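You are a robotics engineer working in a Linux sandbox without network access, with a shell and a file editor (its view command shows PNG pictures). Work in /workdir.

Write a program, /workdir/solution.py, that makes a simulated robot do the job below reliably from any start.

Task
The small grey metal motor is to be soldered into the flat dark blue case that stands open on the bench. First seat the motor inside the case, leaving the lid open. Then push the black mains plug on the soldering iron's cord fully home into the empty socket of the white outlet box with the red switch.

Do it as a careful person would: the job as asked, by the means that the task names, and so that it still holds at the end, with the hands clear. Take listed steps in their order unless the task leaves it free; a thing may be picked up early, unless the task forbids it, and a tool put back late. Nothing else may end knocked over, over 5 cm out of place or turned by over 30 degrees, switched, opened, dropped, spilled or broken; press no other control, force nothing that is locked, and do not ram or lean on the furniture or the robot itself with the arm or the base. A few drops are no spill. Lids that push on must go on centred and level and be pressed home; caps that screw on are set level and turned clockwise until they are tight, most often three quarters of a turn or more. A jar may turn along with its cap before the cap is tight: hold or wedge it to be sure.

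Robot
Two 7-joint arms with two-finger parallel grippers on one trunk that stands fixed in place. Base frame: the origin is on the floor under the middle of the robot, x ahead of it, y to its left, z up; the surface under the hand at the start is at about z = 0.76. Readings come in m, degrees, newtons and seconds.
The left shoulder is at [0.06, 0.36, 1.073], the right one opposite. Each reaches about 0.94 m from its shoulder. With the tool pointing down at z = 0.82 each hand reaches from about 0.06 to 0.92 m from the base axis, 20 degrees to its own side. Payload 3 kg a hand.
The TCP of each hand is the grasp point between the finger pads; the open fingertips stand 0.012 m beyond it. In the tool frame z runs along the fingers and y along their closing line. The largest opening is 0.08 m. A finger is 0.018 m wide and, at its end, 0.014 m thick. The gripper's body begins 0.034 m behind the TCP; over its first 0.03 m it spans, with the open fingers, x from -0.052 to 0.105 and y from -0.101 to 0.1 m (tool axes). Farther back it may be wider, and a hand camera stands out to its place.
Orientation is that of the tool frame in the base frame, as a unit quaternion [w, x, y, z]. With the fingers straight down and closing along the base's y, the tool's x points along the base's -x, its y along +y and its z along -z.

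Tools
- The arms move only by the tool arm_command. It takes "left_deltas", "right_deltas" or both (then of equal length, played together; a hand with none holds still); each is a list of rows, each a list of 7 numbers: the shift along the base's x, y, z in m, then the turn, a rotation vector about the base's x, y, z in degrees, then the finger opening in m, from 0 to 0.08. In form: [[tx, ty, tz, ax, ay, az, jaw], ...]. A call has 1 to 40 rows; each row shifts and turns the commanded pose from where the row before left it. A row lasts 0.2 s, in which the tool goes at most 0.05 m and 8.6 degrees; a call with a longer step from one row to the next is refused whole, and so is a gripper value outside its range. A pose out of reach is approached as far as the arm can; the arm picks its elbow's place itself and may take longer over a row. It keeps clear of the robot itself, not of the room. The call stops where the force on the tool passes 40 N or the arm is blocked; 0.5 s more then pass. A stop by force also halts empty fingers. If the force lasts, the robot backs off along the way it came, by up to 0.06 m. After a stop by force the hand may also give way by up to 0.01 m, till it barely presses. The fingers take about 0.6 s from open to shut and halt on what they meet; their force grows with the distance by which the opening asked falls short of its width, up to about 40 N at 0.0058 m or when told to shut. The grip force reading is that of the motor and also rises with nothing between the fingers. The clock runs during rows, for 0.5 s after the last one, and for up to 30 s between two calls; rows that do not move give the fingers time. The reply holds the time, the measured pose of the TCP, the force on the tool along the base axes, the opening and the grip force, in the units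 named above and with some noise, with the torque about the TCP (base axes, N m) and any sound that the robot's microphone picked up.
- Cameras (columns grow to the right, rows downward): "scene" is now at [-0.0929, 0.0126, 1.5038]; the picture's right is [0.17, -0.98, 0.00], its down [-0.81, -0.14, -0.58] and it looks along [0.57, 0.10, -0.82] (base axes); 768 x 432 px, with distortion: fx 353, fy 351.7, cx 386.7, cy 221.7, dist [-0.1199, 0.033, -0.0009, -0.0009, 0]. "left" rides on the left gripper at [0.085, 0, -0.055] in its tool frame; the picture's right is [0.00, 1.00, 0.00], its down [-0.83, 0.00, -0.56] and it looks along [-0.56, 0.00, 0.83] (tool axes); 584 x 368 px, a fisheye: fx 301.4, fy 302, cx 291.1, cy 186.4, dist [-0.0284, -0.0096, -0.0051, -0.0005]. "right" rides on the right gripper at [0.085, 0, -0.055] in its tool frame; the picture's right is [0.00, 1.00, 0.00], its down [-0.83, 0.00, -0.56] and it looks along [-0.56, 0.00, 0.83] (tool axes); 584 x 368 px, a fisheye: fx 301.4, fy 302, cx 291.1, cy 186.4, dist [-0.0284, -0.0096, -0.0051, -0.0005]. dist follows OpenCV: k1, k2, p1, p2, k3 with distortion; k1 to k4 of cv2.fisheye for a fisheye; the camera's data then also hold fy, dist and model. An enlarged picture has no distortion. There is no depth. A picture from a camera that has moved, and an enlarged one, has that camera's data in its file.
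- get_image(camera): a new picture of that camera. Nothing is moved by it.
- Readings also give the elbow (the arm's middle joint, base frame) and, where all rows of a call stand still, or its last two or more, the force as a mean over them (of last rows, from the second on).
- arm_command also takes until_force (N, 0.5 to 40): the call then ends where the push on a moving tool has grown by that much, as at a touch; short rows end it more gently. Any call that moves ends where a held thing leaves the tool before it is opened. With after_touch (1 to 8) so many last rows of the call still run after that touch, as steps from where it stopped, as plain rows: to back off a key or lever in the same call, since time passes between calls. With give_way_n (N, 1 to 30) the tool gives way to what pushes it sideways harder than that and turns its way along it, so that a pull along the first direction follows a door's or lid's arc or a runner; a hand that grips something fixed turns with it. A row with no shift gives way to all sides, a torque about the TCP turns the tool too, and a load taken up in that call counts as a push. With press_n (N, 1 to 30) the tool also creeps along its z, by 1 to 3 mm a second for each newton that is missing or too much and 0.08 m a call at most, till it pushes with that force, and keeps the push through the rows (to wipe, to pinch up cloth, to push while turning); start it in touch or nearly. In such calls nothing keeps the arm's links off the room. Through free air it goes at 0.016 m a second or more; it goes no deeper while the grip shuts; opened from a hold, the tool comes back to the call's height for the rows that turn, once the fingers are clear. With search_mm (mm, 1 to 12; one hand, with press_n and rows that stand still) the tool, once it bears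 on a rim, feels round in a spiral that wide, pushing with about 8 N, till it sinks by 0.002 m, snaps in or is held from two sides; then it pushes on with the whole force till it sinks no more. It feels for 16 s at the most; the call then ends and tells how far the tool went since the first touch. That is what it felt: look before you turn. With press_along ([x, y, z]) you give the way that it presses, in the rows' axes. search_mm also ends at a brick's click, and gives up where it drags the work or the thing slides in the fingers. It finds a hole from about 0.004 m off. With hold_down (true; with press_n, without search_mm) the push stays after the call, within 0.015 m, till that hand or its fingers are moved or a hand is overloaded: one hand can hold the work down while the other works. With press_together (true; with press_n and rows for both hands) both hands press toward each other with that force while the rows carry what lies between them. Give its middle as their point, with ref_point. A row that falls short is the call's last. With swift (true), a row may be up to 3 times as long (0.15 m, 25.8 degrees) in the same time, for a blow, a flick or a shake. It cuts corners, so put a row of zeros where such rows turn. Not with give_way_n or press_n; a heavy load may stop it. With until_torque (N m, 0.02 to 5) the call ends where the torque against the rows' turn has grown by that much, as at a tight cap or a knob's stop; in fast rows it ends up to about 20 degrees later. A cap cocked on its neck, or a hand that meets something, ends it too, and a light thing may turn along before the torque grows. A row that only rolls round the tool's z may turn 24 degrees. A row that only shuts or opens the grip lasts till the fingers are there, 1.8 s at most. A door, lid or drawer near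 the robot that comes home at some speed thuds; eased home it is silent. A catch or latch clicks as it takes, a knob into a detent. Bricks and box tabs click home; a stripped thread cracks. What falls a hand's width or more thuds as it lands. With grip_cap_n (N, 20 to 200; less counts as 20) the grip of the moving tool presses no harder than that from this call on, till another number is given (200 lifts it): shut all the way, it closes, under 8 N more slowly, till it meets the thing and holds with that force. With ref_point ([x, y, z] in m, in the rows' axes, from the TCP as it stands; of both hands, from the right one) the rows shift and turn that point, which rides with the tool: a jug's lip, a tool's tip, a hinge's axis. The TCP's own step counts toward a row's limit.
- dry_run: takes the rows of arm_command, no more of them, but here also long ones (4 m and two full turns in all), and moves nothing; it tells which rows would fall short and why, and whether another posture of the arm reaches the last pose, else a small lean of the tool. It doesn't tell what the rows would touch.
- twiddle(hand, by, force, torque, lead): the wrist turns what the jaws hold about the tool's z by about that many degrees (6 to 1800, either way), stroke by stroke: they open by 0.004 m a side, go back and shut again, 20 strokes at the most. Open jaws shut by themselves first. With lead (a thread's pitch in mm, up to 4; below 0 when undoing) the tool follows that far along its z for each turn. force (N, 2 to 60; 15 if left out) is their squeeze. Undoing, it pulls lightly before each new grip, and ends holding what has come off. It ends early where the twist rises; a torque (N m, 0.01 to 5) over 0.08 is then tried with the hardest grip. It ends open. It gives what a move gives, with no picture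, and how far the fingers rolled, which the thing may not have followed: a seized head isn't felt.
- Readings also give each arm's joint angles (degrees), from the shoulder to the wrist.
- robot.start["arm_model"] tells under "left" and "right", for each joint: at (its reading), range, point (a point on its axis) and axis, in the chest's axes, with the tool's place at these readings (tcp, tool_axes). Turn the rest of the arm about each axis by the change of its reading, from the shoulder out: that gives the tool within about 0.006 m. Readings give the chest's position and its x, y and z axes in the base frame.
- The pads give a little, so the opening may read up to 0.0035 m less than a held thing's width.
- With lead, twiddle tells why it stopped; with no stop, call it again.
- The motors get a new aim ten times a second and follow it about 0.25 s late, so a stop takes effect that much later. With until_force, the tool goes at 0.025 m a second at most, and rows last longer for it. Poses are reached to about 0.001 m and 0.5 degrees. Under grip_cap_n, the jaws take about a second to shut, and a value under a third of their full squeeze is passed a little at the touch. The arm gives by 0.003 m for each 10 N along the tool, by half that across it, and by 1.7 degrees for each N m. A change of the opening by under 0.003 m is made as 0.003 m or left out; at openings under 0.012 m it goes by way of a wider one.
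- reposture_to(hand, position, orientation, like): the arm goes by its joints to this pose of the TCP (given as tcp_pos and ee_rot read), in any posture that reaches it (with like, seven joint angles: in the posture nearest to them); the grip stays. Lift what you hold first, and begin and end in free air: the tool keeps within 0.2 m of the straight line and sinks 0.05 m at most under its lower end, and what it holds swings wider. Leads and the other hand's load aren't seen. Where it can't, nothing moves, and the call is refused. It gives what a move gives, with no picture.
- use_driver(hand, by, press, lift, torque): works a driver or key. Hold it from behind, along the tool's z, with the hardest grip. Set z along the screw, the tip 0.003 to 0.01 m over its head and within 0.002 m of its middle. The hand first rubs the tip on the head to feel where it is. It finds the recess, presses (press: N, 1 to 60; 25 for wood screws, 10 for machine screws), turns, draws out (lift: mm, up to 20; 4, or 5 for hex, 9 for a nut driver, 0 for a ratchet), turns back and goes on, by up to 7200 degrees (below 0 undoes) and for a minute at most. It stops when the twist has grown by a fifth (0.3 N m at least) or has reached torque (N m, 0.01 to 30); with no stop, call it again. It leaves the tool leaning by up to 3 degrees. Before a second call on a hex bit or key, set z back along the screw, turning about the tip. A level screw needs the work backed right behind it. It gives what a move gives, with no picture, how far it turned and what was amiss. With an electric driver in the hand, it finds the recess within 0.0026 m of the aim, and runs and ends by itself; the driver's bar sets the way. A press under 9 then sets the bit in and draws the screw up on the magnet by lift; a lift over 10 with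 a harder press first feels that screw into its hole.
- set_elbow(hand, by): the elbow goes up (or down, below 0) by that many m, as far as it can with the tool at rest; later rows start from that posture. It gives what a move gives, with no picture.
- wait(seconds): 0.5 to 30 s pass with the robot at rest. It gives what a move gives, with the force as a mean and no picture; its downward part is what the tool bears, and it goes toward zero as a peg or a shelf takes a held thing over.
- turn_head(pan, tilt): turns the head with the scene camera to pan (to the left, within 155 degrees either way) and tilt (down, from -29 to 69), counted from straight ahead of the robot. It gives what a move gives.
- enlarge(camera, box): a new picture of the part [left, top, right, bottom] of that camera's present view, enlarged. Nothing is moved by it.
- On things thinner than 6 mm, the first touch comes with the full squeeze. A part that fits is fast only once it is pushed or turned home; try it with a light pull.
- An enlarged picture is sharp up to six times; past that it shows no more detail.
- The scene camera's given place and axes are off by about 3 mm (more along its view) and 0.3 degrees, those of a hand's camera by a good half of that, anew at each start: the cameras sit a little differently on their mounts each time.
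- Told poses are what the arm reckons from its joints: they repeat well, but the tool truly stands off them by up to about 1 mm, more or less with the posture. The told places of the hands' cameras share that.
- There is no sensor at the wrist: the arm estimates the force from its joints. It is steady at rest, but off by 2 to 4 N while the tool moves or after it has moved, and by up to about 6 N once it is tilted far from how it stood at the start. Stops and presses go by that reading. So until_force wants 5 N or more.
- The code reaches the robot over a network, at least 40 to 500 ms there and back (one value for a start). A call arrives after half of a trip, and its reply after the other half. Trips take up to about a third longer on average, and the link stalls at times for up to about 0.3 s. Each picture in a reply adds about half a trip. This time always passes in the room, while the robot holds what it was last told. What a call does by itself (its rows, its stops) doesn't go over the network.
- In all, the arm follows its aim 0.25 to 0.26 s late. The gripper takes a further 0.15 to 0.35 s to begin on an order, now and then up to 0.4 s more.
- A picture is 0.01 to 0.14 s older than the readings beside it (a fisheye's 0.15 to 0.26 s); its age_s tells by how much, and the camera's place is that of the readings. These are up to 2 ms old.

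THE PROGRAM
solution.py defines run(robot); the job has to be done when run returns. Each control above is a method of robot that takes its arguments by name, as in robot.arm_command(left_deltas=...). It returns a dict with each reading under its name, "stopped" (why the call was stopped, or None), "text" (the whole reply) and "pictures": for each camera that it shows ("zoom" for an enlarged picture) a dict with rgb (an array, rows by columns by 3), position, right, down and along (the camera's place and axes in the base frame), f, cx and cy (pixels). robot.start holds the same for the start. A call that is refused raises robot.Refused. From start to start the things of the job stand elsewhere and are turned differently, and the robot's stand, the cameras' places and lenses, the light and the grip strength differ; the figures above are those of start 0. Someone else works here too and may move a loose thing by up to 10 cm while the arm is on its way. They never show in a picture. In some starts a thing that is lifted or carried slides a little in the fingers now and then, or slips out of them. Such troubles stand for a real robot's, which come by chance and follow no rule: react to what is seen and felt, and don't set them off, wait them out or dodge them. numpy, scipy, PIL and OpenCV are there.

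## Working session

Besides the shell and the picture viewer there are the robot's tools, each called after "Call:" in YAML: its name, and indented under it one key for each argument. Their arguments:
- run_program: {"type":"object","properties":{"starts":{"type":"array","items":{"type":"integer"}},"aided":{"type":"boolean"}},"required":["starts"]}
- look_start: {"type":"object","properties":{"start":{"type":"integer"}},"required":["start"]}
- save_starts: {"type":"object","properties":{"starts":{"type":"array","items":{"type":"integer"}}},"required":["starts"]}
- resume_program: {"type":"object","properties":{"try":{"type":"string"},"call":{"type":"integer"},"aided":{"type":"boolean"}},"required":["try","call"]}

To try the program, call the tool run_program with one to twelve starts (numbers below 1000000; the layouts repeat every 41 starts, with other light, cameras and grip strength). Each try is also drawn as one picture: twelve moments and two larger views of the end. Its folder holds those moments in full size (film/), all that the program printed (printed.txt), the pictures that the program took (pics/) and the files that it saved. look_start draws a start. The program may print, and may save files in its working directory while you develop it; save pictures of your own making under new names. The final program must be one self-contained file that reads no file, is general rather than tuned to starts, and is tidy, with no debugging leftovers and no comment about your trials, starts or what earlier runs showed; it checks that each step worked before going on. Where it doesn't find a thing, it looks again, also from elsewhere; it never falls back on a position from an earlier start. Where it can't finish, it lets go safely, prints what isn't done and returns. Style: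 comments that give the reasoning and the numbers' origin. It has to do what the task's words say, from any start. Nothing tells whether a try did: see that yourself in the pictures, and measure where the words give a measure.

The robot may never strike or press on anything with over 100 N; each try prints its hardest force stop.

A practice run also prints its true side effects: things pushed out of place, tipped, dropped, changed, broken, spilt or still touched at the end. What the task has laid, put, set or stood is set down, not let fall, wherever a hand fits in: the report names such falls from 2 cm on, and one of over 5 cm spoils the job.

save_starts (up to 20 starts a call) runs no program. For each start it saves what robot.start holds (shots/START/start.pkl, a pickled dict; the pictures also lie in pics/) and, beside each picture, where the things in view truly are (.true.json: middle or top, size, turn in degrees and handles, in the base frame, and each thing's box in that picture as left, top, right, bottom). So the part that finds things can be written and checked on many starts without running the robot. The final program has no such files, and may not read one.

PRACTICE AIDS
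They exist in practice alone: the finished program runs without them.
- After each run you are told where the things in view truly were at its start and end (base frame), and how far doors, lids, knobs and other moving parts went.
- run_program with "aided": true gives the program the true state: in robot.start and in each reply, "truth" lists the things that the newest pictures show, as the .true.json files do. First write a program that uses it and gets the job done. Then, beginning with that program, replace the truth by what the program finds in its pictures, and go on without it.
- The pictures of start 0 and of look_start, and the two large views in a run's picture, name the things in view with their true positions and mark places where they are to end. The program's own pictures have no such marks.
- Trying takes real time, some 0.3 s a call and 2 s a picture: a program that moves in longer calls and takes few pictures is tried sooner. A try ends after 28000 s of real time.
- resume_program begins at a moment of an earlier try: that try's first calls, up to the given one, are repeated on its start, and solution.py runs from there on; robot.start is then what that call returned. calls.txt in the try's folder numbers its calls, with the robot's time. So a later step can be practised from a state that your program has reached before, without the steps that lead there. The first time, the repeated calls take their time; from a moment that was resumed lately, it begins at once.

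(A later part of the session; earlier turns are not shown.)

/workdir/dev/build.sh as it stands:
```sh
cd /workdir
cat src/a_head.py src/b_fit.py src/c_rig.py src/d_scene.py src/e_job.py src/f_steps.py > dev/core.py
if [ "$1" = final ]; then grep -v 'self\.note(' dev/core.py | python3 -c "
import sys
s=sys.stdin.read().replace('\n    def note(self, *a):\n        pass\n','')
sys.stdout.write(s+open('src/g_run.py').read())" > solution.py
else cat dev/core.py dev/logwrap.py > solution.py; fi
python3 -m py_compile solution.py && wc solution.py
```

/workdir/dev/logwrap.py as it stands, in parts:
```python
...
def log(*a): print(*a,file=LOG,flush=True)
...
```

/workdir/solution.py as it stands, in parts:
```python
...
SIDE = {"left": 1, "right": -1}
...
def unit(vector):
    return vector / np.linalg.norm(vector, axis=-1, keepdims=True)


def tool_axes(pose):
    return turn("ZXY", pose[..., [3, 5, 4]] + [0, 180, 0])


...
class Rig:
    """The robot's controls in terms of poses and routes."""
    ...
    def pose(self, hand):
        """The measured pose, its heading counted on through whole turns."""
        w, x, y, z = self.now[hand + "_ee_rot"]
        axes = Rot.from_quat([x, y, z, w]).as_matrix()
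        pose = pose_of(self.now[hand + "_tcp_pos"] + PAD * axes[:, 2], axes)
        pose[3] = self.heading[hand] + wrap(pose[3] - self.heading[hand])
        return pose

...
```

```bash
cd /workdir && cat dev/logwrap.py dev/exp11.py dev/lg.py src/g_run.py
```

```text
import pickle, time, traceback
T={}; LOG=open('log.txt','w'); REC=open('rec.pkl','wb'); T0=time.process_time()
def log(*a): print(*a,file=LOG,flush=True)
def r4(x,n=4): return np.round(np.asarray(x,float),n).tolist()
def brief(n):
    t=T.get(n); return t and (t['centre'],t.get('yaw'),t.get('tilt'))
def _pack(r):
    d=dict(r); d['pictures']={k:{**p,'rgb':cv2.imencode('.png',np.asarray(p['rgb']),[cv2.IMWRITE_PNG_COMPRESSION,1])[1]} for k,p in (r.get('pictures') or {}).items()}
    return d
_call=Rig.call
def _c(self,control,**kw):
    try: r=_call(self,control,**kw)
    except Setback as e:
        pickle.dump((control,kw,str(e)),REC); REC.flush(); log('!! refused',e); raise
    self.ncalls=getattr(self,'ncalls',0)+1
    pickle.dump((control,kw,_pack(r)),REC); REC.flush()
    for t in r.get('truth',[]) or []: T[t['name']]=t
    tx=r['text']
    if control in('arm_command','reposture_to'):
        h=kw.get('hand') or ('left' if 'left_deltas' in kw else 'right')
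        log(self.ncalls,r['clock'],h[0],self.pose(h)[:3].round(4),self.pose(h)[3:].round(1),self.load(h)[0],self.gap(h),'M',brief('small motor'),'P',brief('soldering iron plug'),'C',(brief('flat bit case') or (0,0))[:2],T.get('bit case lid',{}).get('now'),(r['stopped'] or '')[:40])
    if control!='dry_run' and ((r.get('stopped') and 'as much as' not in r['stopped']) or 'leant' in tx or 'out of reach' in tx or 'thud' in tx):
        log('!!',self.ncalls,control,[l[:150] for l in tx.split('\n') if not l.startswith(('left_','right_','chest','head','clock')) and 'joints allow' not in l])
    return r
Rig.call=_c
def err(thing,p):
    if p is None: return 'NONE'
    try:
        if thing=='case':
            c=T['flat bit case']; return f"{r4((p[:2]-c['centre'][:2])*1e3,1)} yaw {wrap(p[2]-c['yaw']):.1f} lid {p[3]:.1f}/{T.get('bit case lid',{}).get('now',95)}"
        if thing=='motor':
            m=T['small motor']; return f"{r4((p[:3]+thing_axes(p)[:,0]*.004-m['centre'])*1e3,1)} yaw {wrap(p[3]-m['yaw']):.1f} tilt {p[5]:.0f}/{m.get('tilt')}"
        if thing=='plug':
            t=T['soldering iron plug']; ax=thing_axes(p); return f"{r4((p[:3]-ax[:,2]*.0095-t['centre'])*1e3,1)} yaw {wrap(p[3]-t['yaw']-90):.1f} tilt {p[4]:.0f},{p[5]:.0f}/{t.get('tilt')}"
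        if thing=='socket':
            return f"{r4((p[:3]-np.r_[T['socket']['centre'][:2],PLATE_TOP])*1e3,1)} yaw {p[3]:.1f}"
    except KeyError: return str(r4(p,3))
def wrapm(cls,name,after):
    f=getattr(cls,name)
    def g(s,*a,**k):
        t=time.process_time()
        try: r=f(s,*a,**k)
        except Setback as e:
            log('#',name,[x for x in a if isinstance(x,str)],'SETBACK',e); raise
        m=after(s,r,*a,**k)
        if m: log('#',name,m,f'{time.process_time()-t:.1f}s')
        return r
    setattr(cls,name,g)
wrapm(Scene,'find_socket',lambda s,r:err('socket',s.socket))
wrapm(Scene,'best_fit',lambda s,r,thing,st,shots,w:f"{thing} at {r4(r.pose[:3],3)} match {r.match:.2f} seen {r.seen:.3f} n{len(shots)} err {err(thing,r.pose)}")
wrapm(Scene,'survey',lambda s,r,**k:f"missing {r} socket {err('socket',s.socket)} | M {err('motor',s.motor)} | P {err('plug',s.plug)} | clutter {len(s.clutter)} cord {len(s.cord)}")
wrapm(Scene,'plug_at_hand',lambda s,r,*a:f"{err('plug',r)} match {LASTFIT[0].match:.2f} seen {LASTFIT[0].seen:.3f}")
wrapm(Scene,'held_plug',lambda s,r,*a:f"tips {r4(r.tips*1e3,1)} pitch {r.pitch:.1f} socket {err('socket',s.socket)}")
wrapm(Scene,'plug_depth',lambda s,r,*a:f"{r*1e3:.1f} true {(.823-T['soldering iron plug']['centre'][2])*1e3 if T else 0:.1f}")
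wrapm(Scene,'look_closely',lambda s,r,*a:None)
wrapm(Scene,'confirm',lambda s,r,*a:None)
LASTFIT=[None]; FITS=[]
_fit=fit
def fit(*a,**k):
    r=_fit(*a,**k); FITS.append(r); LASTFIT[0]=max(FITS[-14:],key=Fit.worth); del FITS[:-20]; return r
_refit=Scene.refit
def _rf(s,thing,pose,shots,windows):
    r=_refit(s,thing,pose,shots,windows)
    if len(shots)==1:
        sh=np.concatenate(convex_parts(thing,np.array([pose,r.pose])),1); log('#  check',thing,f"match {r.match:.2f} seen {r.seen:.3f} shift {np.linalg.norm(sh[1]-sh[0],axis=1).mean()*1e3:.1f} known-err {err(thing,pose)}")
    return r
Scene.refit=_rf
def _note(s,what,hand,*a):
    log('  ',what,*[np.round(np.asarray(x,float),4) for x in a])
    if what=='pushed': print(what,T and T['soldering iron plug']['centre'][2],a[0],end='; ')
Job.note=_note
wrapm(Job,'choose',lambda s,p,*a:p and f'{p.hand} {p.cost:.2f} {p.opening} {p.grasp is not None and p.grasp[3:5].round()} {p.legs[-1].route[-1][3:5].round()} aside {p.aside}' or 'none')
for _n in ('seat_motor','plug_in','open_lid','set_down','survey'): wrapm(Job,_n,lambda s,r,*a:'ended')
def run(robot):
    global J
    pickle.dump(('start',{},_pack(robot.start)),REC)
    for t in robot.start.get('truth',[]): T[t['name']]=t
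    try:
        J=Job(robot); J.work()
    except Exception:
        log(traceback.format_exc()); print('CRASH',traceback.format_exc()[-400:])
    log('cpu',round(time.process_time()-T0)); 
_c2=Rig.call
def _c3(self,control,**kw):
    if getattr(self,'ncalls',0)>=NCALLS: raise KeyboardInterrupt
    return _c2(self,control,**kw)
Rig.call=_c3; _run=run
def run(robot):
    try: _run(robot)
    except KeyboardInterrupt: pass
import sys,re
# lg.py try from to [what]: compact log
f=sys.argv[1]; a,b=int(sys.argv[2]),int(sys.argv[3]); what=sys.argv[4] if len(sys.argv)>4 else 'P'
n=0
for l in open(f'/workdir/runs/{f}/log.txt').read().replace('\n ',' ').split('\n'):
    m=re.match(r'(\d+) ',l)
    if m: n=int(m.group(1))
    if a<=n<=b:
        if m:
            head,rest=l.split(' M ',1); M,rest=rest.split(' P ',1); P,C=rest.split(' C ',1)
            l=head+(' M'+M if 'M' in what else '')+(' P'+P if 'P' in what else '')+(' C'+C if 'C' in what else C[C.index(')')+1:])
        print(re.sub(r'0\.(\d)',r'.\1',re.sub(r' +',' ',l)).replace(', ',' ').replace('[ ','[').replace(' ]',']')[:230])


def run(robot):
    Job(robot).work()
```

```bash
cd /workdir && bash dev/build.sh && ls runs | tail -3
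```

```text
  1979  13017 107292 solution.py
066_start146
066_start173
067_start138
```

Call:
run_program:
  starts: [138]
  aided: true

```text
start 138: the program ran to its end; ended at 298 s after 202 calls; force stops 0; side effects: none; picture: runs/068_start138/film.png
truly, at the start (base frame, m): small motor middle [0.348, 0.189, 0.77], turned -104.0 degrees; flat bit case middle [0.645, -0.104, 0.768], turned -119.0 degrees; soldering iron plug middle [0.718, 0.007, 0.781], turned 126.0 degrees; socket middle [0.885, -0.06, 0.79], turned -90.0 degrees; large screwdriver middle [0.71, 0.235, 0.771], turned -15.0 degrees; soldering iron cord middle [0.613, 0.194, 0.764]; white solvent dish middle [0.59, -0.39, 0.777], turned -90.0 degrees; nipper handle middle [0.715, 0.24, 0.778], turned to 29.8 degrees (shut 0.0, open 30.0); steel parts dish middle [0.67, -0.28, 0.77], turned -90.0 degrees; wire nippers middle [0.708, 0.287, 0.767], turned 5.0 degrees; bit case lid middle [0.666, -0.066, 0.816], turned to 95.0 degrees (shut 0.0, open 95.0); blue bottle cap middle [0.75, -0.395, 0.871], turned -90.0 degrees; small screwdriver middle [0.733, 0.192, 0.767], turned -18.0 degrees; black test probe middle [0.759, 0.339, 0.766], turned 10.0 degrees; black meter lead middle [0.673, 0.431, 0.763]; red test probe middle [0.77, 0.268, 0.77], turned -137.0 degrees
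truly, at the end (base frame, m): small motor middle [0.645, -0.102, 0.774], turned 61.0 degrees; flat bit case middle [0.645, -0.104, 0.768], turned -119.0 degrees; soldering iron plug middle [0.885, -0.06, 0.804], turned -90.0 degrees; socket middle [0.885, -0.06, 0.79], turned -90.0 degrees; blue bottle cap middle [0.75, -0.395, 0.871], turned -90.0 degrees; soldering iron cord middle [0.644, 0.169, 0.771]; steel parts dish middle [0.67, -0.28, 0.77], turned -90.0 degrees; large screwdriver middle [0.71, 0.235, 0.771], turned -15.0 degrees; white solvent dish middle [0.59, -0.39, 0.777], turned -90.0 degrees; nipper handle middle [0.715, 0.24, 0.778], turned to 29.8 degrees (shut 0.0, open 30.0); alcohol bottle middle [0.75, -0.395, 0.818], turned -90.0 degrees; small screwdriver middle [0.733, 0.192, 0.767], turned -18.0 degrees; bit case lid middle [0.666, -0.066, 0.816], turned to 95.0 degrees (shut 0.0, open 95.0); wire nippers middle [0.708, 0.287, 0.767], turned 5.0 degrees; spliced stiff wire middle [0.772, -0.294, 0.763], turned -82.0 degrees; red test probe middle [0.77, 0.268, 0.77], turned -138.0 degrees
truly, parts that move: nipper handle turns from 0 (shut) to 30 (open) degrees: 29.8 at the start, 29.8 to 29.8 on the way, 29.8 at the end; bit case lid turns from 0 (shut) to 95 (open) degrees: 95 at the start, 95 to 95 on the way, 95 at the end; tweezer leaf turns from 0 (shut) to 3 (open) degrees: 3.2 at the start, 3.2 to 3.2 on the way, 3.2 at the end; iron temperature wheel turns from -125 (shut) to 125 (open) degrees: 25 at the start, 25 to 25 on the way, 25 at the end; bench outlet switch turns from -12 (shut) to 12 (open) degrees: -12 at the start, -12 to -12 on the way, -12 at the end; stand solder reel turns from -720 (shut) to 720 (open) degrees: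 0 at the start, 0 to 0 on the way, 0 at the end; parts box lid turns from 0 (shut) to 110 (open) degrees: 91 at the start, 91 to 91 on the way, 91 at the end
Setback: the motor isn't where it was
pushed 0.804 True; Done.
```

```bash
cd /workdir && grep -n '^#' runs/068_start138/log.txt | cut -c1-200 | head -60
```

```text
3:# find_socket [-4.3, -6.1, 0.0] yaw 0.6 0.2s
6:# best_fit case at [0.643, -0.104, 240.969] match 0.75 seen 1.812 n3 err [-1.8, -0.3] yaw -0.0 lid 95.0/95.0 2.5s
7:# best_fit plug at [0.716, 0.007, 0.791] match 0.78 seen 0.426 n3 err [-3.3, -1.5, 0.3] yaw 0.2 tilt -1,11/12 1.8s
8:# best_fit motor at [0.345, 0.191, 0.77] match 0.96 seen 0.214 n3 err [-3.5, -1.8, 0.2] yaw 1.1 tilt 1/0 0.5s
9:# survey missing None socket [-3.6, -0.1, 0.0] yaw 0.1 | M [-3.5, -1.8, 0.2] yaw 1.1 tilt 1/0 | P [-3.3, -1.5, 0.3] yaw 0.2 tilt -1,11/12 | clutter 2004 cord 3366 7.6s
10:# survey ended 7.9s
13:# choose left 0.71 0.04 [257. -20.] [241. -20.] aside None 0.9s
15:#  check motor match 0.96 seen 0.100 shift 8.3 known-err [-3.5, -1.8, 0.2] yaw 1.1 tilt 1/0
16:# best_fit motor at [0.35, 0.193, 0.771] match 0.96 seen 0.314 n4 err [1.0, -0.2, 1.0] yaw 0.6 tilt 1/0 0.1s
17:# choose left 0.62 0.04 [257. -20.] [241. -20.] aside None 0.7s
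20:#  check motor match 0.01 seen 0.088 shift 2.9 known-err [-29.0, 43.8, 0.0] yaw -79.4 tilt 1/150
21:# confirm ['left', 'motor'] SETBACK the motor isn't where it was
22:# seat_motor [] SETBACK the motor isn't where it was
26:# best_fit case at [0.643, -0.104, 240.928] match 0.75 seen 1.818 n3 err [-2.0, -0.1] yaw -0.1 lid 94.9/95.0 2.3s
27:# best_fit plug at [0.716, 0.007, 0.791] match 0.78 seen 0.430 n3 err [-3.2, -1.3, 0.3] yaw 0.1 tilt -1,12/12 2.0s
28:# best_fit motor at [0.342, 0.192, 0.773] match 0.02 seen 0.180 n3 err [-36.4, 46.8, 6.1] yaw -19.6 tilt 90/150 0.5s
29:# best_fit motor at [0.371, 0.145, 0.77] match 0.95 seen 0.206 n3 err [-3.8, -1.8, -1.2] yaw 0.8 tilt 0/150 0.5s
30:# survey missing None socket [-3.6, -0.1, 0.0] yaw 0.1 | M [-3.8, -1.8, -1.2] yaw 0.8 tilt 0/150 | P [-3.2, -1.3, 0.3] yaw 0.1 tilt -1,12/12 | clutter 1906 cord 3499 7.2s
31:# survey ended 7.2s
35:# choose left 0.79 0.04 [157. -20.] [241. -20.] aside None 0.7s
37:#  check motor match 0.99 seen 0.098 shift 6.3 known-err [-3.8, -1.8, -1.2] yaw 0.8 tilt 0/150
38:# best_fit motor at [0.373, 0.144, 0.77] match 0.95 seen 0.308 n4 err [-1.1, -2.9, -1.0] yaw 0.4 tilt 0/150 0.1s
39:# choose left 0.68 0.04 [156. -20.] [241. -20.] aside None 0.7s
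42:#  check motor match 1.00 seen 0.086 shift 3.4 known-err [-1.1, -2.9, -1.0] yaw 0.4 tilt 0/150
43:#  check case match 0.53 seen 0.066 shift 4.0 known-err [-2.0, -0.1] yaw -0.1 lid 94.9/95.0
48:#  check case match 0.59 seen 0.636 shift 7.9 known-err [-2.0, -0.1] yaw -0.1 lid 94.9/95.0
50:#  check case match 0.75 seen 0.324 shift 8.0 known-err [-2.0, -0.1] yaw -0.1 lid 94.9/95.0
54:# seat_motor ended 5.2s
57:# best_fit case at [0.643, -0.104, 240.961] match 0.75 seen 1.818 n3 err [-2.0, -0.1] yaw -0.0 lid 94.9/95.0 2.3s
58:# best_fit plug at [0.716, 0.007, 0.791] match 0.78 seen 0.430 n3 err [-3.4, -1.4, 0.3] yaw 0.2 tilt -1,12/12 2.0s
59:# best_fit motor at [0.642, -0.103, 0.774] match 0.80 seen 0.204 n3 err [-1.4, 2.2, 0.4] yaw 3.4 tilt 1/165 0.4s
60:# survey missing None socket [-3.6, -0.1, 0.0] yaw 0.1 | M [-1.4, 2.2, 0.4] yaw 3.4 tilt 1/165 | P [-3.4, -1.4, 0.3] yaw 0.2 tilt -1,12/12 | clutter 1915 cord 3396 5.7s
61:# survey ended 5.7s
65:# choose left 3.24 0.056 [36.  0.] [36.  0.] aside 10 0.2s
67:#  check plug match 0.97 seen 0.152 shift 3.7 known-err [-3.4, -1.4, 0.3] yaw 0.2 tilt -1,12/12
68:# best_fit plug at [0.716, 0.008, 0.79] match 0.83 seen 0.582 n4 err [-3.7, -0.5, -0.5] yaw -0.1 tilt -0,12/12 0.1s
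69:# choose left 3.14 0.056 [36.  0.] [36.  0.] aside 10 0.1s
72:#  check plug match 0.98 seen 0.150 shift 2.5 known-err [-3.7, -0.5, -0.5] yaw -0.1 tilt -0,12/12
73:#  check case match 0.96 seen 0.120 shift 3.4 known-err [-2.0, -0.1] yaw -0.0 lid 94.9/95.0
77:# choose left -3.90 0.0 False [36. 10.] aside None 0.1s
82:# set_down ended 1.4s
83:# plug_in ended 2.5s
86:# best_fit case at [0.643, -0.104, 240.923] match 0.75 seen 1.818 n3 err [-1.8, -0.1] yaw -0.1 lid 94.8/95.0 2.1s
87:# best_fit plug at [0.723, 0.072, 0.79] match 0.72 seen 0.528 n3 err [-3.5, -1.6, 0.1] yaw 0.6 tilt 0,14/14 1.9s
88:# best_fit motor at [0.642, -0.103, 0.774] match 0.79 seen 0.204 n3 err [-1.4, 2.2, 0.6] yaw 3.5 tilt 2/165 0.5s
89:# survey missing None socket [-3.6, -0.1, 0.0] yaw 0.1 | M [-1.4, 2.2, 0.6] yaw 3.5 tilt 2/165 | P [-3.5, -1.6, 0.1] yaw 0.6 tilt 0,14/14 | clutter 1902 cord 3500 5.5s
90:# survey ended 5.6s
93:# choose right 1.23 0.05 [-148.   -1.] [ 0. 27.] aside None 0.4s
95:#  check plug match 0.93 seen 0.146 shift 6.1 known-err [-3.5, -1.6, 0.1] yaw 0.6 tilt 0,14/14
96:# best_fit plug at [0.726, 0.072, 0.789] match 0.77 seen 0.668 n4 err [-1.3, -0.7, -0.8] yaw 0.7 tilt -0,13/14 0.1s
97:# choose right 1.11 0.05 [-148.   -2.] [ 0. 27.] aside None 0.3s
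100:#  check plug match 0.80 seen 0.162 shift 2.8 known-err [-1.3, -0.7, -0.8] yaw 0.7 tilt -0,13/14
101:#  check case match 0.00 seen 0.000 shift 0.0 known-err [-1.8, -0.1] yaw -0.1 lid 94.8/95.0
106:#  check case match 1.00 seen 0.048 shift 2.1 known-err [-1.8, -0.1] yaw -0.1 lid 94.8/95.0
109:# plug_at_hand [-1.3, 1.9, -6.1] yaw 0.0 tilt 0,42/43 match 0.77 seen 0.668 0.7s
110:# held_plug tips [12.6, -0.2, 36.1] pitch -15.2 socket [-1.3, 1.5, -5.8] yaw 0.5 0.7s
120:# plug_at_hand [-1.3, 1.3, -5.2] yaw 0.2 tilt -1,21/22 match 0.85 seen 0.266 0.7s
121:# held_plug tips [-4.6, 0.1, 37.4] pitch 9.4 socket [-1.3, 1.5, -5.8] yaw 0.5 0.7s
131:# plug_at_hand [-0.8, 1.6, -5.2] yaw 0.6 tilt -1,0/1 match 0.87 seen 0.214 0.7s
132:# held_plug tips [-18.9, 0.2, 33.0] pitch 30.6 socket [-1.3, 1.5, -5.8] yaw 0.5 0.7s
```

```bash
cd /workdir && cat src/c_rig.py
```

```text
# --------------------------------------------------------------- the robot

class Rig:
    """The robot's controls in terms of poses and routes."""

    def __init__(self, robot):
        self.robot = robot
        self.now = robot.start
        chest = np.array(robot.start["chest position"])
        self.models = {h: ArmModel(robot.start["arm_model"][h], chest, side) for h, side in SIDE.items()}
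        self.heading = {h: 180.0 * side for h, side in SIDE.items()}
        self.jaw = dict.fromkeys(SIDE, 0.08)
        self.aim = {h: self.pose(h) for h in SIDE}       # the commanded poses
        self.snapped = False

    def call(self, control, **arguments):
        try:
            reply = getattr(self.robot, control)(**arguments)
        except self.robot.Refused as refusal:
            raise Setback(f"{control} was refused: {refusal}") from None
        if "left_tcp_pos" in reply:
            self.now = reply
        self.snapped |= "snap" in reply["text"]
        return reply

    def pose(self, hand):
        """The measured pose, its heading counted on through whole turns."""
        w, x, y, z = self.now[hand + "_ee_rot"]
        axes = Rot.from_quat([x, y, z, w]).as_matrix()
        pose = pose_of(self.now[hand + "_tcp_pos"] + PAD * axes[:, 2], axes)
        pose[3] = self.heading[hand] + wrap(pose[3] - self.heading[hand])
        return pose

    def joints(self, hand):
        return np.array(self.now[hand + "_joint angles"])

    def load(self, hand):
        """The force on the tool and the torque about the TCP, as two rows."""
        return np.array([self.now[hand + "_contact_force"], self.now[hand + "_moment"]])

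    def gap(self, hand):
        return self.now[hand + "_finger_gap"]

    def rows(self, hand, poses):
        axes = tool_axes(poses)
        turns = np.degrees(Rot.from_matrix(axes[1:] @ axes[:-1].swapaxes(1, 2)).as_rotvec())
        return np.c_[np.diff(tool_point(poses), axis=0), turns, np.full(len(turns), self.jaw[hand])].tolist()

    def move(self, hand, route, speed=0.2, touch=None):
        """Follow the route from the measured pose, which also takes out what the
        last move fell short. With touch (N), stop at a contact and say so. A row
        lasts 0.2 s and may turn 8.6 degrees; a call takes 40 of them."""
        route = [self.pose(hand), *route]
        poses = np.r_[[route[0]], sample(route, 0.2 * speed, min(7.0, 60 * speed))]
        for first in range(0, len(poses) - 1, 40):
            part = poses[first:first + 41]
            limit = {"until_force": touch} if touch else {}
            reply = self.call("arm_command", **{hand + "_deltas": self.rows(hand, part)}, **limit)
            self.heading[hand] = (part[:, 3].min() + part[:, 3].max()) / 2
            reached = self.pose(hand)
            self.heading[hand], self.aim[hand] = reached[3], reached
            if touch and "as much as was asked" in (reply["stopped"] or ""):
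                return True
            if reply["stopped"]:
                raise Setback(reply["stopped"])
            if np.linalg.norm((reached - part[-1]) * [1, 1, 1, 0.003, 0.003, 0.003]) > 0.02:
                raise Setback("the hand fell short of its goal")
        return False

    def settle(self, hand, pose):
        """Go to the pose, and correct until it is met within half a millimetre."""
        for _ in range(3):
            self.move(hand, [pose, pose], speed=0.04)
            if np.linalg.norm((self.pose(hand) - pose)[:3]) < 0.0005:
                break

    def nudge(self, hand, change):
        """Change the commanded pose slowly, in contact, and wait for the force."""
        goal = self.aim[hand] + change
        poses = np.r_[[self.aim[hand]], sample([self.aim[hand], goal], 0.003, 1.0), [goal, goal]]
        reply = self.call("arm_command", **{hand + "_deltas": self.rows(hand, poses)})
        self.aim[hand] = self.pose(hand) if reply["stopped"] else goal

    def unload(self, hand):
        """Take the commanded pose back to where the hand is. A hand that lets
        go while it presses would leap onto what lies under it."""
        for _ in range(3):
            give = self.pose(hand) - self.aim[hand]
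            if np.linalg.norm(give[:3]) < 0.0015:
                break
            self.nudge(hand, give)

    def grip(self, hand, opening, force=200):
        self.jaw[hand] = opening
        self.call("arm_command", **{hand + "_deltas": [[0] * 6 + [opening]]}, grip_cap_n=force)
        return self.gap(hand)

    def swing(self, hand, pose):
        """Go to a pose by the joints, which also unwinds the arm."""
        x, y, z, w = Rot.from_matrix(tool_axes(pose)).as_quat()
        self.call("reposture_to", hand=hand, position=tool_point(pose).tolist(), orientation=[w, x, y, z],
                  like=self.models[hand].posture(pose).tolist())
        self.heading[hand], self.aim[hand] = pose[3], pose

    def can_follow(self, hand, route):
        """The robot's own word on a route; it also knows where its body is."""
        route = [self.pose(hand), *route]
        poses = np.r_[[route[0]], sample(route, 0.3, 45)]
        reply = self.call("dry_run", **{hand + "_deltas": self.rows(hand, poses)[:40]})
        return "would fall short" not in reply["text"]

    def picture(self, camera):
        return self.call("get_image", camera=camera)["pictures"][camera]
```

```bash
cd /workdir && cat > dev/exp12.py <<'EOF'

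_c4=Rig.call; _OFF={}
def _c5(self,control,**kw):
    r=_c4(self,control,**kw)
    if not _OFF:
        rng=np.random.default_rng(int(abs(self.robot.start['left_tcp_pos'][0])*1e5))
        for h in SIDE: _OFF[h]=unit(rng.normal(size=3))*0.003
        log('OFF',_OFF); print({h:(v*1e3).round(1).tolist() for h,v in _OFF.items()})
    cam=kw.get('camera')
    if cam in SIDE:
        r=dict(r); ax=tool_axes(self.pose(cam))
        r['pictures']={k:dict(p,position=np.asarray(p['position'])+ax@_OFF[cam]) for k,p in r['pictures'].items()}
    return r
Rig.call=_c5
EOF
bash dev/build.sh && cat dev/exp12.py >> solution.py && python3 -m py_compile solution.py
```

```text
  1979  13017 107292 solution.py
```

Call:
run_program:
  starts: [70,71,72,73,74]
  aided: true

```text
start 70: the program ran to its end; ended at 189 s after 143 calls; force stops 0; side effects: none; picture: runs/069_start70/film.png
truly, at the start (base frame, m): small motor middle [0.319, 0.249, 0.77], turned -69.0 degrees; flat bit case middle [0.617, -0.06, 0.768], turned 79.0 degrees; soldering iron plug middle [0.742, -0.042, 0.781], turned 112.0 degrees; socket middle [0.885, 0.04, 0.79], turned -90.0 degrees; blue bottle cap middle [0.75, -0.295, 0.871], turned -90.0 degrees; bit case lid middle [0.608, -0.103, 0.816], turned to 95.0 degrees (shut 0.0, open 95.0); white solvent dish middle [0.59, -0.29, 0.777], turned -90.0 degrees; alcohol bottle middle [0.75, -0.295, 0.818], turned -90.0 degrees; steel parts dish middle [0.67, -0.18, 0.77], turned -90.0 degrees; spliced stiff wire middle [0.772, -0.194, 0.763], turned -82.0 degrees; soldering iron cord middle [0.619, 0.264, 0.764]; large screwdriver middle [0.71, 0.335, 0.771], turned -15.0 degrees; test lamp middle [0.84, -0.145, 0.784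], turned -85.0 degrees; nipper handle middle [0.715, 0.34, 0.778], turned to 29.8 degrees (shut 0.0, open 30.0); small screwdriver middle [0.733, 0.292, 0.767], turned -18.0 degrees; wire nippers middle [0.708, 0.387, 0.767], turned 5.0 degrees
truly, at the end (base frame, m): small motor middle [0.622, -0.057, 0.775], turned 53.0 degrees; flat bit case middle [0.617, -0.06, 0.768], turned 79.0 degrees; soldering iron plug middle [0.885, 0.04, 0.804], turned -90.0 degrees; socket middle [0.885, 0.04, 0.79], turned -90.0 degrees; bit case lid middle [0.608, -0.103, 0.816], turned to 95.0 degrees (shut 0.0, open 95.0); blue bottle cap middle [0.75, -0.295, 0.871], turned -90.0 degrees; soldering iron cord middle [0.646, 0.258, 0.768]; steel parts dish middle [0.67, -0.18, 0.77], turned -90.0 degrees; large screwdriver middle [0.71, 0.335, 0.771], turned -15.0 degrees; white solvent dish middle [0.59, -0.29, 0.777], turned -90.0 degrees; nipper handle middle [0.715, 0.34, 0.778], turned to 29.8 degrees (shut 0.0, open 30.0); alcohol bottle middle [0.75, -0.295, 0.818], turned -90.0 degrees; small screwdriver middle [0.733, 0.292, 0.767], turned -18.0 degrees; wire nippers middle [0.708, 0.387, 0.767], turned 5.0 degrees; spliced stiff wire middle [0.772, -0.194, 0.763], turned -82.0 degrees; red test probe middle [0.77, 0.368, 0.77], turned -137.0 degrees
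truly, parts that move: bit case lid turns from 0 (shut) to 95 (open) degrees: 95 at the start, 95 to 95 on the way, 95 at the end; nipper handle turns from 0 (shut) to 30 (open) degrees: 29.8 at the start, 29.8 to 29.8 on the way, 29.8 at the end; tweezer leaf turns from 0 (shut) to 3 (open) degrees: 3.2 at the start, 3.2 to 3.2 on the way, 3.2 at the end; bench outlet switch turns from -12 (shut) to 12 (open) degrees: -12 at the start, -12 to -12 on the way, -12 at the end; multimeter dial turns from -150 (shut) to 150 (open) degrees: -60 at the start, -60 to -60 on the way, -60 at the end; cells drawer slides from 0 (shut) to 105 (open) mm: 0 at the start, 0 to 0 on the way, 0 at the end; stand solder reel turns from -720 (shut) to 720 (open) degrees: 0 at the start, 0 to 0 on the way, 0 at the end; salvage drawer slides from 0 (shut) to 105 (open) mm: 0 at the start, 0 to 0 on the way, 0 at the end
{'left': [1.0, -2.2, -1.8], 'right': [-1.0, -1.2, 2.6]}
pushed 0.804 True; Done.

start 71: the program ran to its end; ended at 203 s after 175 calls; force stops 0; side effects: none; picture: runs/069_start71/film.png
truly, at the start (base frame, m): small motor middle [0.423, 0.192, 0.77], turned 17.0 degrees; flat bit case middle [0.559, -0.09, 0.768], turned 149.0 degrees; soldering iron plug middle [0.721, -0.034, 0.781], turned -137.0 degrees; socket middle [0.885, -0.06, 0.79], turned -90.0 degrees; large screwdriver middle [0.71, 0.235, 0.771], turned -15.0 degrees; soldering iron cord middle [0.605, 0.189, 0.764]; nipper handle middle [0.715, 0.24, 0.778], turned to 29.8 degrees (shut 0.0, open 30.0); bit case lid middle [0.597, -0.112, 0.816], turned to 95.0 degrees (shut 0.0, open 95.0); wire nippers middle [0.708, 0.287, 0.767], turned 5.0 degrees; white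 solvent dish middle [0.59, -0.39, 0.777], turned -90.0 degrees; small screwdriver middle [0.733, 0.192, 0.767], turned -18.0 degrees; blue bottle cap middle [0.75, -0.395, 0.871], turned -90.0 degrees; steel parts dish middle [0.67, -0.28, 0.77], turned -90.0 degrees; red test probe middle [0.77, 0.268, 0.77], turned -137.0 degrees; black test probe middle [0.759, 0.339, 0.766], turned 10.0 degrees; black meter lead middle [0.673, 0.431, 0.763]
truly, at the end (base frame, m): small motor middle [0.558, -0.093, 0.775], turned -31.0 degrees; flat bit case middle [0.559, -0.09, 0.768], turned 149.0 degrees; soldering iron plug middle [0.885, -0.06, 0.804], turned -90.0 degrees; socket middle [0.885, -0.06, 0.79], turned -90.0 degrees; blue bottle cap middle [0.75, -0.395, 0.871], turned -90.0 degrees; bit case lid middle [0.597, -0.112, 0.816], turned to 95.0 degrees (shut 0.0, open 95.0); soldering iron cord middle [0.647, 0.18, 0.766]; steel parts dish middle [0.67, -0.28, 0.77], turned -90.0 degrees; large screwdriver middle [0.71, 0.235, 0.771], turned -15.0 degrees; white solvent dish middle [0.59, -0.39, 0.777], turned -90.0 degrees; alcohol bottle middle [0.75, -0.395, 0.818], turned -90.0 degrees; nipper handle middle [0.715, 0.24, 0.778], turned to 29.8 degrees (shut 0.0, open 30.0); small screwdriver middle [0.733, 0.192, 0.767], turned -18.0 degrees; spliced stiff wire middle [0.772, -0.294, 0.763], turned -82.0 degrees; wire nippers middle [0.708, 0.287, 0.767], turned 5.0 degrees; red test probe middle [0.77, 0.268, 0.77], turned -137.0 degrees
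truly, parts that move: nipper handle turns from 0 (shut) to 30 (open) degrees: 29.8 at the start, 29.8 to 29.8 on the way, 29.8 at the end; bit case lid turns from 0 (shut) to 95 (open) degrees: 95 at the start, 95 to 95 on the way, 95 at the end; iron temperature wheel turns from -125 (shut) to 125 (open) degrees: 25 at the start, 25 to 25 on the way, 25 at the end; bench outlet switch turns from -12 (shut) to 12 (open) degrees: -12 at the start, -12 to -12 on the way, -12 at the end; tweezer leaf turns from 0 (shut) to 3 (open) degrees: 3.2 at the start, 3.2 to 3.2 on the way, 3.2 at the end; stand solder reel turns from -720 (shut) to 720 (open) degrees: 0 at the start, 0 to 0 on the way, 0 at the end; parts box lid turns from 0 (shut) to 110 (open) degrees: 91 at the start, 91 to 91 on the way, 91 at the end
{'left': [0.7, 2.5, 1.4], 'right': [-0.5, 1.8, 2.4]}
pushed 0.804 True; Done.

start 72: the program ran to its end; ended at 290 s after 167 calls; force stops 0; side effects: none; picture: runs/069_start72/film.png
truly, at the start (base frame, m): small motor middle [0.465, 0.068, 0.77], turned 57.0 degrees; flat bit case middle [0.611, 0.143, 0.768], turned -142.0 degrees; soldering iron plug middle [0.755, 0.159, 0.781], turned 81.0 degrees; socket middle [0.885, 0.09, 0.79], turned -90.0 degrees; soldering iron cord middle [0.618, 0.34, 0.764]; large screwdriver middle [0.71, 0.385, 0.771], turned -15.0 degrees; bit case lid middle [0.645, 0.17, 0.816], turned to 95.0 degrees (shut 0.0, open 95.0); blue bottle cap middle [0.75, -0.245, 0.871], turned -90.0 degrees; white solvent dish middle [0.59, -0.24, 0.777], turned -90.0 degrees; nipper handle middle [0.716, 0.39, 0.778], turned to 29.8 degrees (shut 0.0, open 30.0); steel parts dish middle [0.67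, -0.13, 0.77], turned -90.0 degrees; wire nippers middle [0.708, 0.437, 0.767], turned 5.0 degrees; small screwdriver middle [0.733, 0.342, 0.767], turned -18.0 degrees; alcohol bottle middle [0.75, -0.245, 0.818], turned -90.0 degrees; spliced stiff wire middle [0.772, -0.144, 0.763], turned -82.0 degrees; red test probe middle [0.77, 0.418, 0.77], turned -137.0 degrees
truly, at the end (base frame, m): small motor middle [0.607, 0.141, 0.775], turned -140.0 degrees; flat bit case middle [0.611, 0.143, 0.768], turned -142.0 degrees; soldering iron plug middle [0.885, 0.09, 0.804], turned -90.0 degrees; socket middle [0.885, 0.09, 0.79], turned -90.0 degrees; blue bottle cap middle [0.75, -0.245, 0.871], turned -90.0 degrees; bit case lid middle [0.645, 0.17, 0.816], turned to 95.0 degrees (shut 0.0, open 95.0); soldering iron cord middle [0.622, 0.331, 0.769]; steel parts dish middle [0.67, -0.13, 0.77], turned -90.0 degrees; large screwdriver middle [0.71, 0.385, 0.771], turned -15.0 degrees; white solvent dish middle [0.59, -0.24, 0.777], turned -90.0 degrees; nipper handle middle [0.716, 0.39, 0.778], turned to 29.8 degrees (shut 0.0, open 30.0); alcohol bottle middle [0.75, -0.245, 0.818], turned -90.0 degrees; small screwdriver middle [0.733, 0.342, 0.767], turned -18.0 degrees; spliced stiff wire middle [0.772, -0.144, 0.763], turned -82.0 degrees; wire nippers middle [0.708, 0.437, 0.767], turned 5.0 degrees; red test probe middle [0.77, 0.418, 0.77], turned -137.0 degrees
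truly, parts that move: bit case lid turns from 0 (shut) to 95 (open) degrees: 95 at the start, 95 to 95 on the way, 95 at the end; nipper handle turns from 0 (shut) to 30 (open) degrees: 29.8 at the start, 29.8 to 29.8 on the way, 29.8 at the end; tweezer leaf turns from 0 (shut) to 3 (open) degrees: 3.2 at the start, 3.2 to 3.2 on the way, 3.2 at the end; bench outlet switch turns from -12 (shut) to 12 (open) degrees: -12 at the start, -12 to -12 on the way, -12 at the end; stand solder reel turns from -720 (shut) to 720 (open) degrees: 0 at the start, 0 to 0 on the way, 0 at the end; salvage drawer slides from 0 (shut) to 105 (open) mm: 0 at the start, 0 to 0 on the way, 0 at the end; sleeves drawer slides from 0 (shut) to 105 (open) mm: 0 at the start, 0 to 0 on the way, 0 at the end; cells drawer slides from 0 (shut) to 105 (open) mm: 0 at the start, 0 to 0 on the way, 0 at the end
{'left': [2.0, 0.3, -2.2], 'right': [-0.2, -2.2, -2.0]}
Setback: the motor isn't where it was
pushed 0.804 True; Done.

start 73: the program ran to its end; ended at 187 s after 124 calls; force stops 0; side effects: none; picture: runs/069_start73/film.png
truly, at the start (base frame, m): small motor middle [0.698, -0.015, 0.77], turned 9.0 degrees; flat bit case middle [0.572, -0.096, 0.768], turned -41.0 degrees; soldering iron plug middle [0.629, 0.111, 0.781], turned 86.0 degrees; socket middle [0.885, -0.01, 0.79], turned -90.0 degrees; bit case lid middle [0.539, -0.067, 0.816], turned to 95.0 degrees (shut 0.0, open 95.0); large screwdriver middle [0.71, 0.285, 0.771], turned -15.0 degrees; soldering iron cord middle [0.608, 0.261, 0.765]; white solvent dish middle [0.59, -0.34, 0.777], turned -90.0 degrees; blue bottle cap middle [0.75, -0.345, 0.871], turned -90.0 degrees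; nipper handle middle [0.715, 0.29, 0.778], turned to 29.8 degrees (shut 0.0, open 30.0); steel parts dish middle [0.67, -0.23, 0.77], turned -90.0 degrees; wire nippers middle [0.708, 0.337, 0.767], turned 5.0 degrees; small screwdriver middle [0.733, 0.242, 0.767], turned -18.0 degrees; alcohol bottle middle [0.75, -0.345, 0.818], turned -90.0 degrees; red test probe middle [0.77, 0.319, 0.77], turned -137.0 degrees; black test probe middle [0.759, 0.389, 0.766], turned 10.0 degrees
truly, at the end (base frame, m): small motor middle [0.582, -0.104, 0.775], turned -42.0 degrees; flat bit case middle [0.572, -0.096, 0.768], turned -41.0 degrees; soldering iron plug middle [0.885, -0.01, 0.804], turned -90.0 degrees; socket middle [0.885, -0.01, 0.79], turned -90.0 degrees; blue bottle cap middle [0.75, -0.345, 0.871], turned -90.0 degrees; soldering iron cord middle [0.619, 0.214, 0.773]; bit case lid middle [0.539, -0.067, 0.816], turned to 95.0 degrees (shut 0.0, open 95.0); steel parts dish middle [0.67, -0.23, 0.77], turned -90.0 degrees; large screwdriver middle [0.71, 0.285, 0.771], turned -15.0 degrees; white solvent dish middle [0.59, -0.34, 0.777], turned -90.0 degrees; alcohol bottle middle [0.75, -0.345, 0.818], turned -90.0 degrees; nipper handle middle [0.715, 0.29, 0.778], turned to 29.8 degrees (shut 0.0, open 30.0); small screwdriver middle [0.733, 0.242, 0.767], turned -18.0 degrees; spliced stiff wire middle [0.772, -0.244, 0.763], turned -82.0 degrees; wire nippers middle [0.708, 0.337, 0.767], turned 5.0 degrees; red test probe middle [0.77, 0.319, 0.77], turned -137.0 degrees
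truly, parts that move: bit case lid turns from 0 (shut) to 95 (open) degrees: 95 at the start, 95 to 95 on the way, 95 at the end; nipper handle turns from 0 (shut) to 30 (open) degrees: 29.8 at the start, 29.8 to 29.8 on the way, 29.8 at the end; iron temperature wheel turns from -125 (shut) to 125 (open) degrees: 25 at the start, 25 to 25 on the way, 25 at the end; bench outlet switch turns from -12 (shut) to 12 (open) degrees: -12 at the start, -12 to -12 on the way, -12 at the end; stand solder reel turns from -720 (shut) to 720 (open) degrees: 0 at the start, 0 to 0 on the way, 0 at the end; cells drawer slides from 0 (shut) to 105 (open) mm: 0 at the start, 0 to 0 on the way, 0 at the end; salvage drawer slides from 0 (shut) to 105 (open) mm: 0 at the start, 0 to 0 on the way, 0 at the end; sleeves drawer slides from 0 (shut) to 105 (open) mm: 0 at the start, 0 to 0 on the way, 0 at the end
{'left': [1.3, 2.6, -0.6], 'right': [1.8, 0.6, 2.3]}
pushed 0.804 True; Done.

start 74: the program ran to its end; ended at 164 s after 115 calls; force stops 0; side effects: none; picture: runs/069_start74/film.png
truly, at the start (base frame, m): small motor middle [0.469, 0.28, 0.77], turned 29.0 degrees; flat bit case middle [0.56, -0.038, 0.768], turned -169.0 degrees; soldering iron plug middle [0.595, 0.181, 0.781], turned 105.0 degrees; socket middle [0.885, 0.04, 0.79], turned -90.0 degrees; bit case lid middle [0.603, -0.03, 0.816], turned to 95.0 degrees (shut 0.0, open 95.0); white solvent dish middle [0.59, -0.29, 0.777], turned -90.0 degrees; steel parts dish middle [0.67, -0.18, 0.77], turned -90.0 degrees; blue bottle cap middle [0.75, -0.295, 0.871], turned -90.0 degrees; soldering iron cord middle [0.596, 0.306, 0.765]; large screwdriver middle [0.71, 0.335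, 0.771], turned -15.0 degrees; alcohol bottle middle [0.75, -0.295, 0.818], turned -90.0 degrees; nipper handle middle [0.715, 0.34, 0.778], turned to 29.8 degrees (shut 0.0, open 30.0); small screwdriver middle [0.733, 0.292, 0.767], turned -18.0 degrees; wire nippers middle [0.708, 0.387, 0.767], turned 5.0 degrees; spliced stiff wire middle [0.772, -0.194, 0.763], turned -82.0 degrees; red test probe middle [0.77, 0.368, 0.77], turned -137.0 degrees
truly, at the end (base frame, m): small motor middle [0.561, -0.038, 0.775], turned 12.0 degrees; flat bit case middle [0.56, -0.038, 0.768], turned -169.0 degrees; soldering iron plug middle [0.885, 0.04, 0.804], turned -90.0 degrees; socket middle [0.885, 0.04, 0.79], turned -90.0 degrees; blue bottle cap middle [0.75, -0.295, 0.871], turned -90.0 degrees; bit case lid middle [0.603, -0.03, 0.816], turned to 95.0 degrees (shut 0.0, open 95.0); soldering iron cord middle [0.634, 0.268, 0.774]; steel parts dish middle [0.67, -0.18, 0.77], turned -90.0 degrees; large screwdriver middle [0.71, 0.335, 0.771], turned -15.0 degrees; white solvent dish middle [0.59, -0.29, 0.777], turned -90.0 degrees; alcohol bottle middle [0.75, -0.295, 0.818], turned -90.0 degrees; nipper handle middle [0.716, 0.34, 0.778], turned to 29.8 degrees (shut 0.0, open 30.0); small screwdriver middle [0.733, 0.292, 0.767], turned -18.0 degrees; spliced stiff wire middle [0.772, -0.194, 0.763], turned -82.0 degrees; wire nippers middle [0.708, 0.387, 0.767], turned 5.0 degrees; red test probe middle [0.77, 0.368, 0.77], turned -138.0 degrees
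truly, parts that move: bit case lid turns from 0 (shut) to 95 (open) degrees: 95 at the start, 95 to 95 on the way, 95 at the end; nipper handle turns from 0 (shut) to 30 (open) degrees: 29.8 at the start, 29.8 to 29.8 on the way, 29.8 at the end; tweezer leaf turns from 0 (shut) to 3 (open) degrees: 3.2 at the start, 3.2 to 3.2 on the way, 3.2 at the end; iron temperature wheel turns from -125 (shut) to 125 (open) degrees: 25 at the start, 25 to 25 on the way, 25 at the end; bench outlet switch turns from -12 (shut) to 12 (open) degrees: -12 at the start, -12 to -12 on the way, -12 at the end; stand solder reel turns from -720 (shut) to 720 (open) degrees: 0 at the start, 0 to 0 on the way, 0 at the end; salvage drawer slides from 0 (shut) to 105 (open) mm: 0 at the start, 0 to 0 on the way, 0 at the end; cells drawer slides from 0 (shut) to 105 (open) mm: 0 at the start, 0 to 0 on the way, 0 at the end
{'left': [-1.0, -0.5, 2.8], 'right': [-0.2, 1.8, 2.4]}
pushed 0.804 True; Done.
```

```bash
cd /workdir && bash dev/build.sh final && awk 'length>120' solution.py | head; grep -nE 'truth|pickle|\bnote\b|open\(|import ' solution.py; cp solution.py dev/final_070.py; python3 -m pyflakes solution.py 2>&1 | head
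```

```text
  1895  12652 102133 solution.py
12:import contextlib
13:import itertools
14:from collections import namedtuple
16:import cv2
17:import numpy as np
18:from scipy import ndimage
19:from scipy.spatial.transform import Rotation as Rot
python3.13: No module named pyflakes
```

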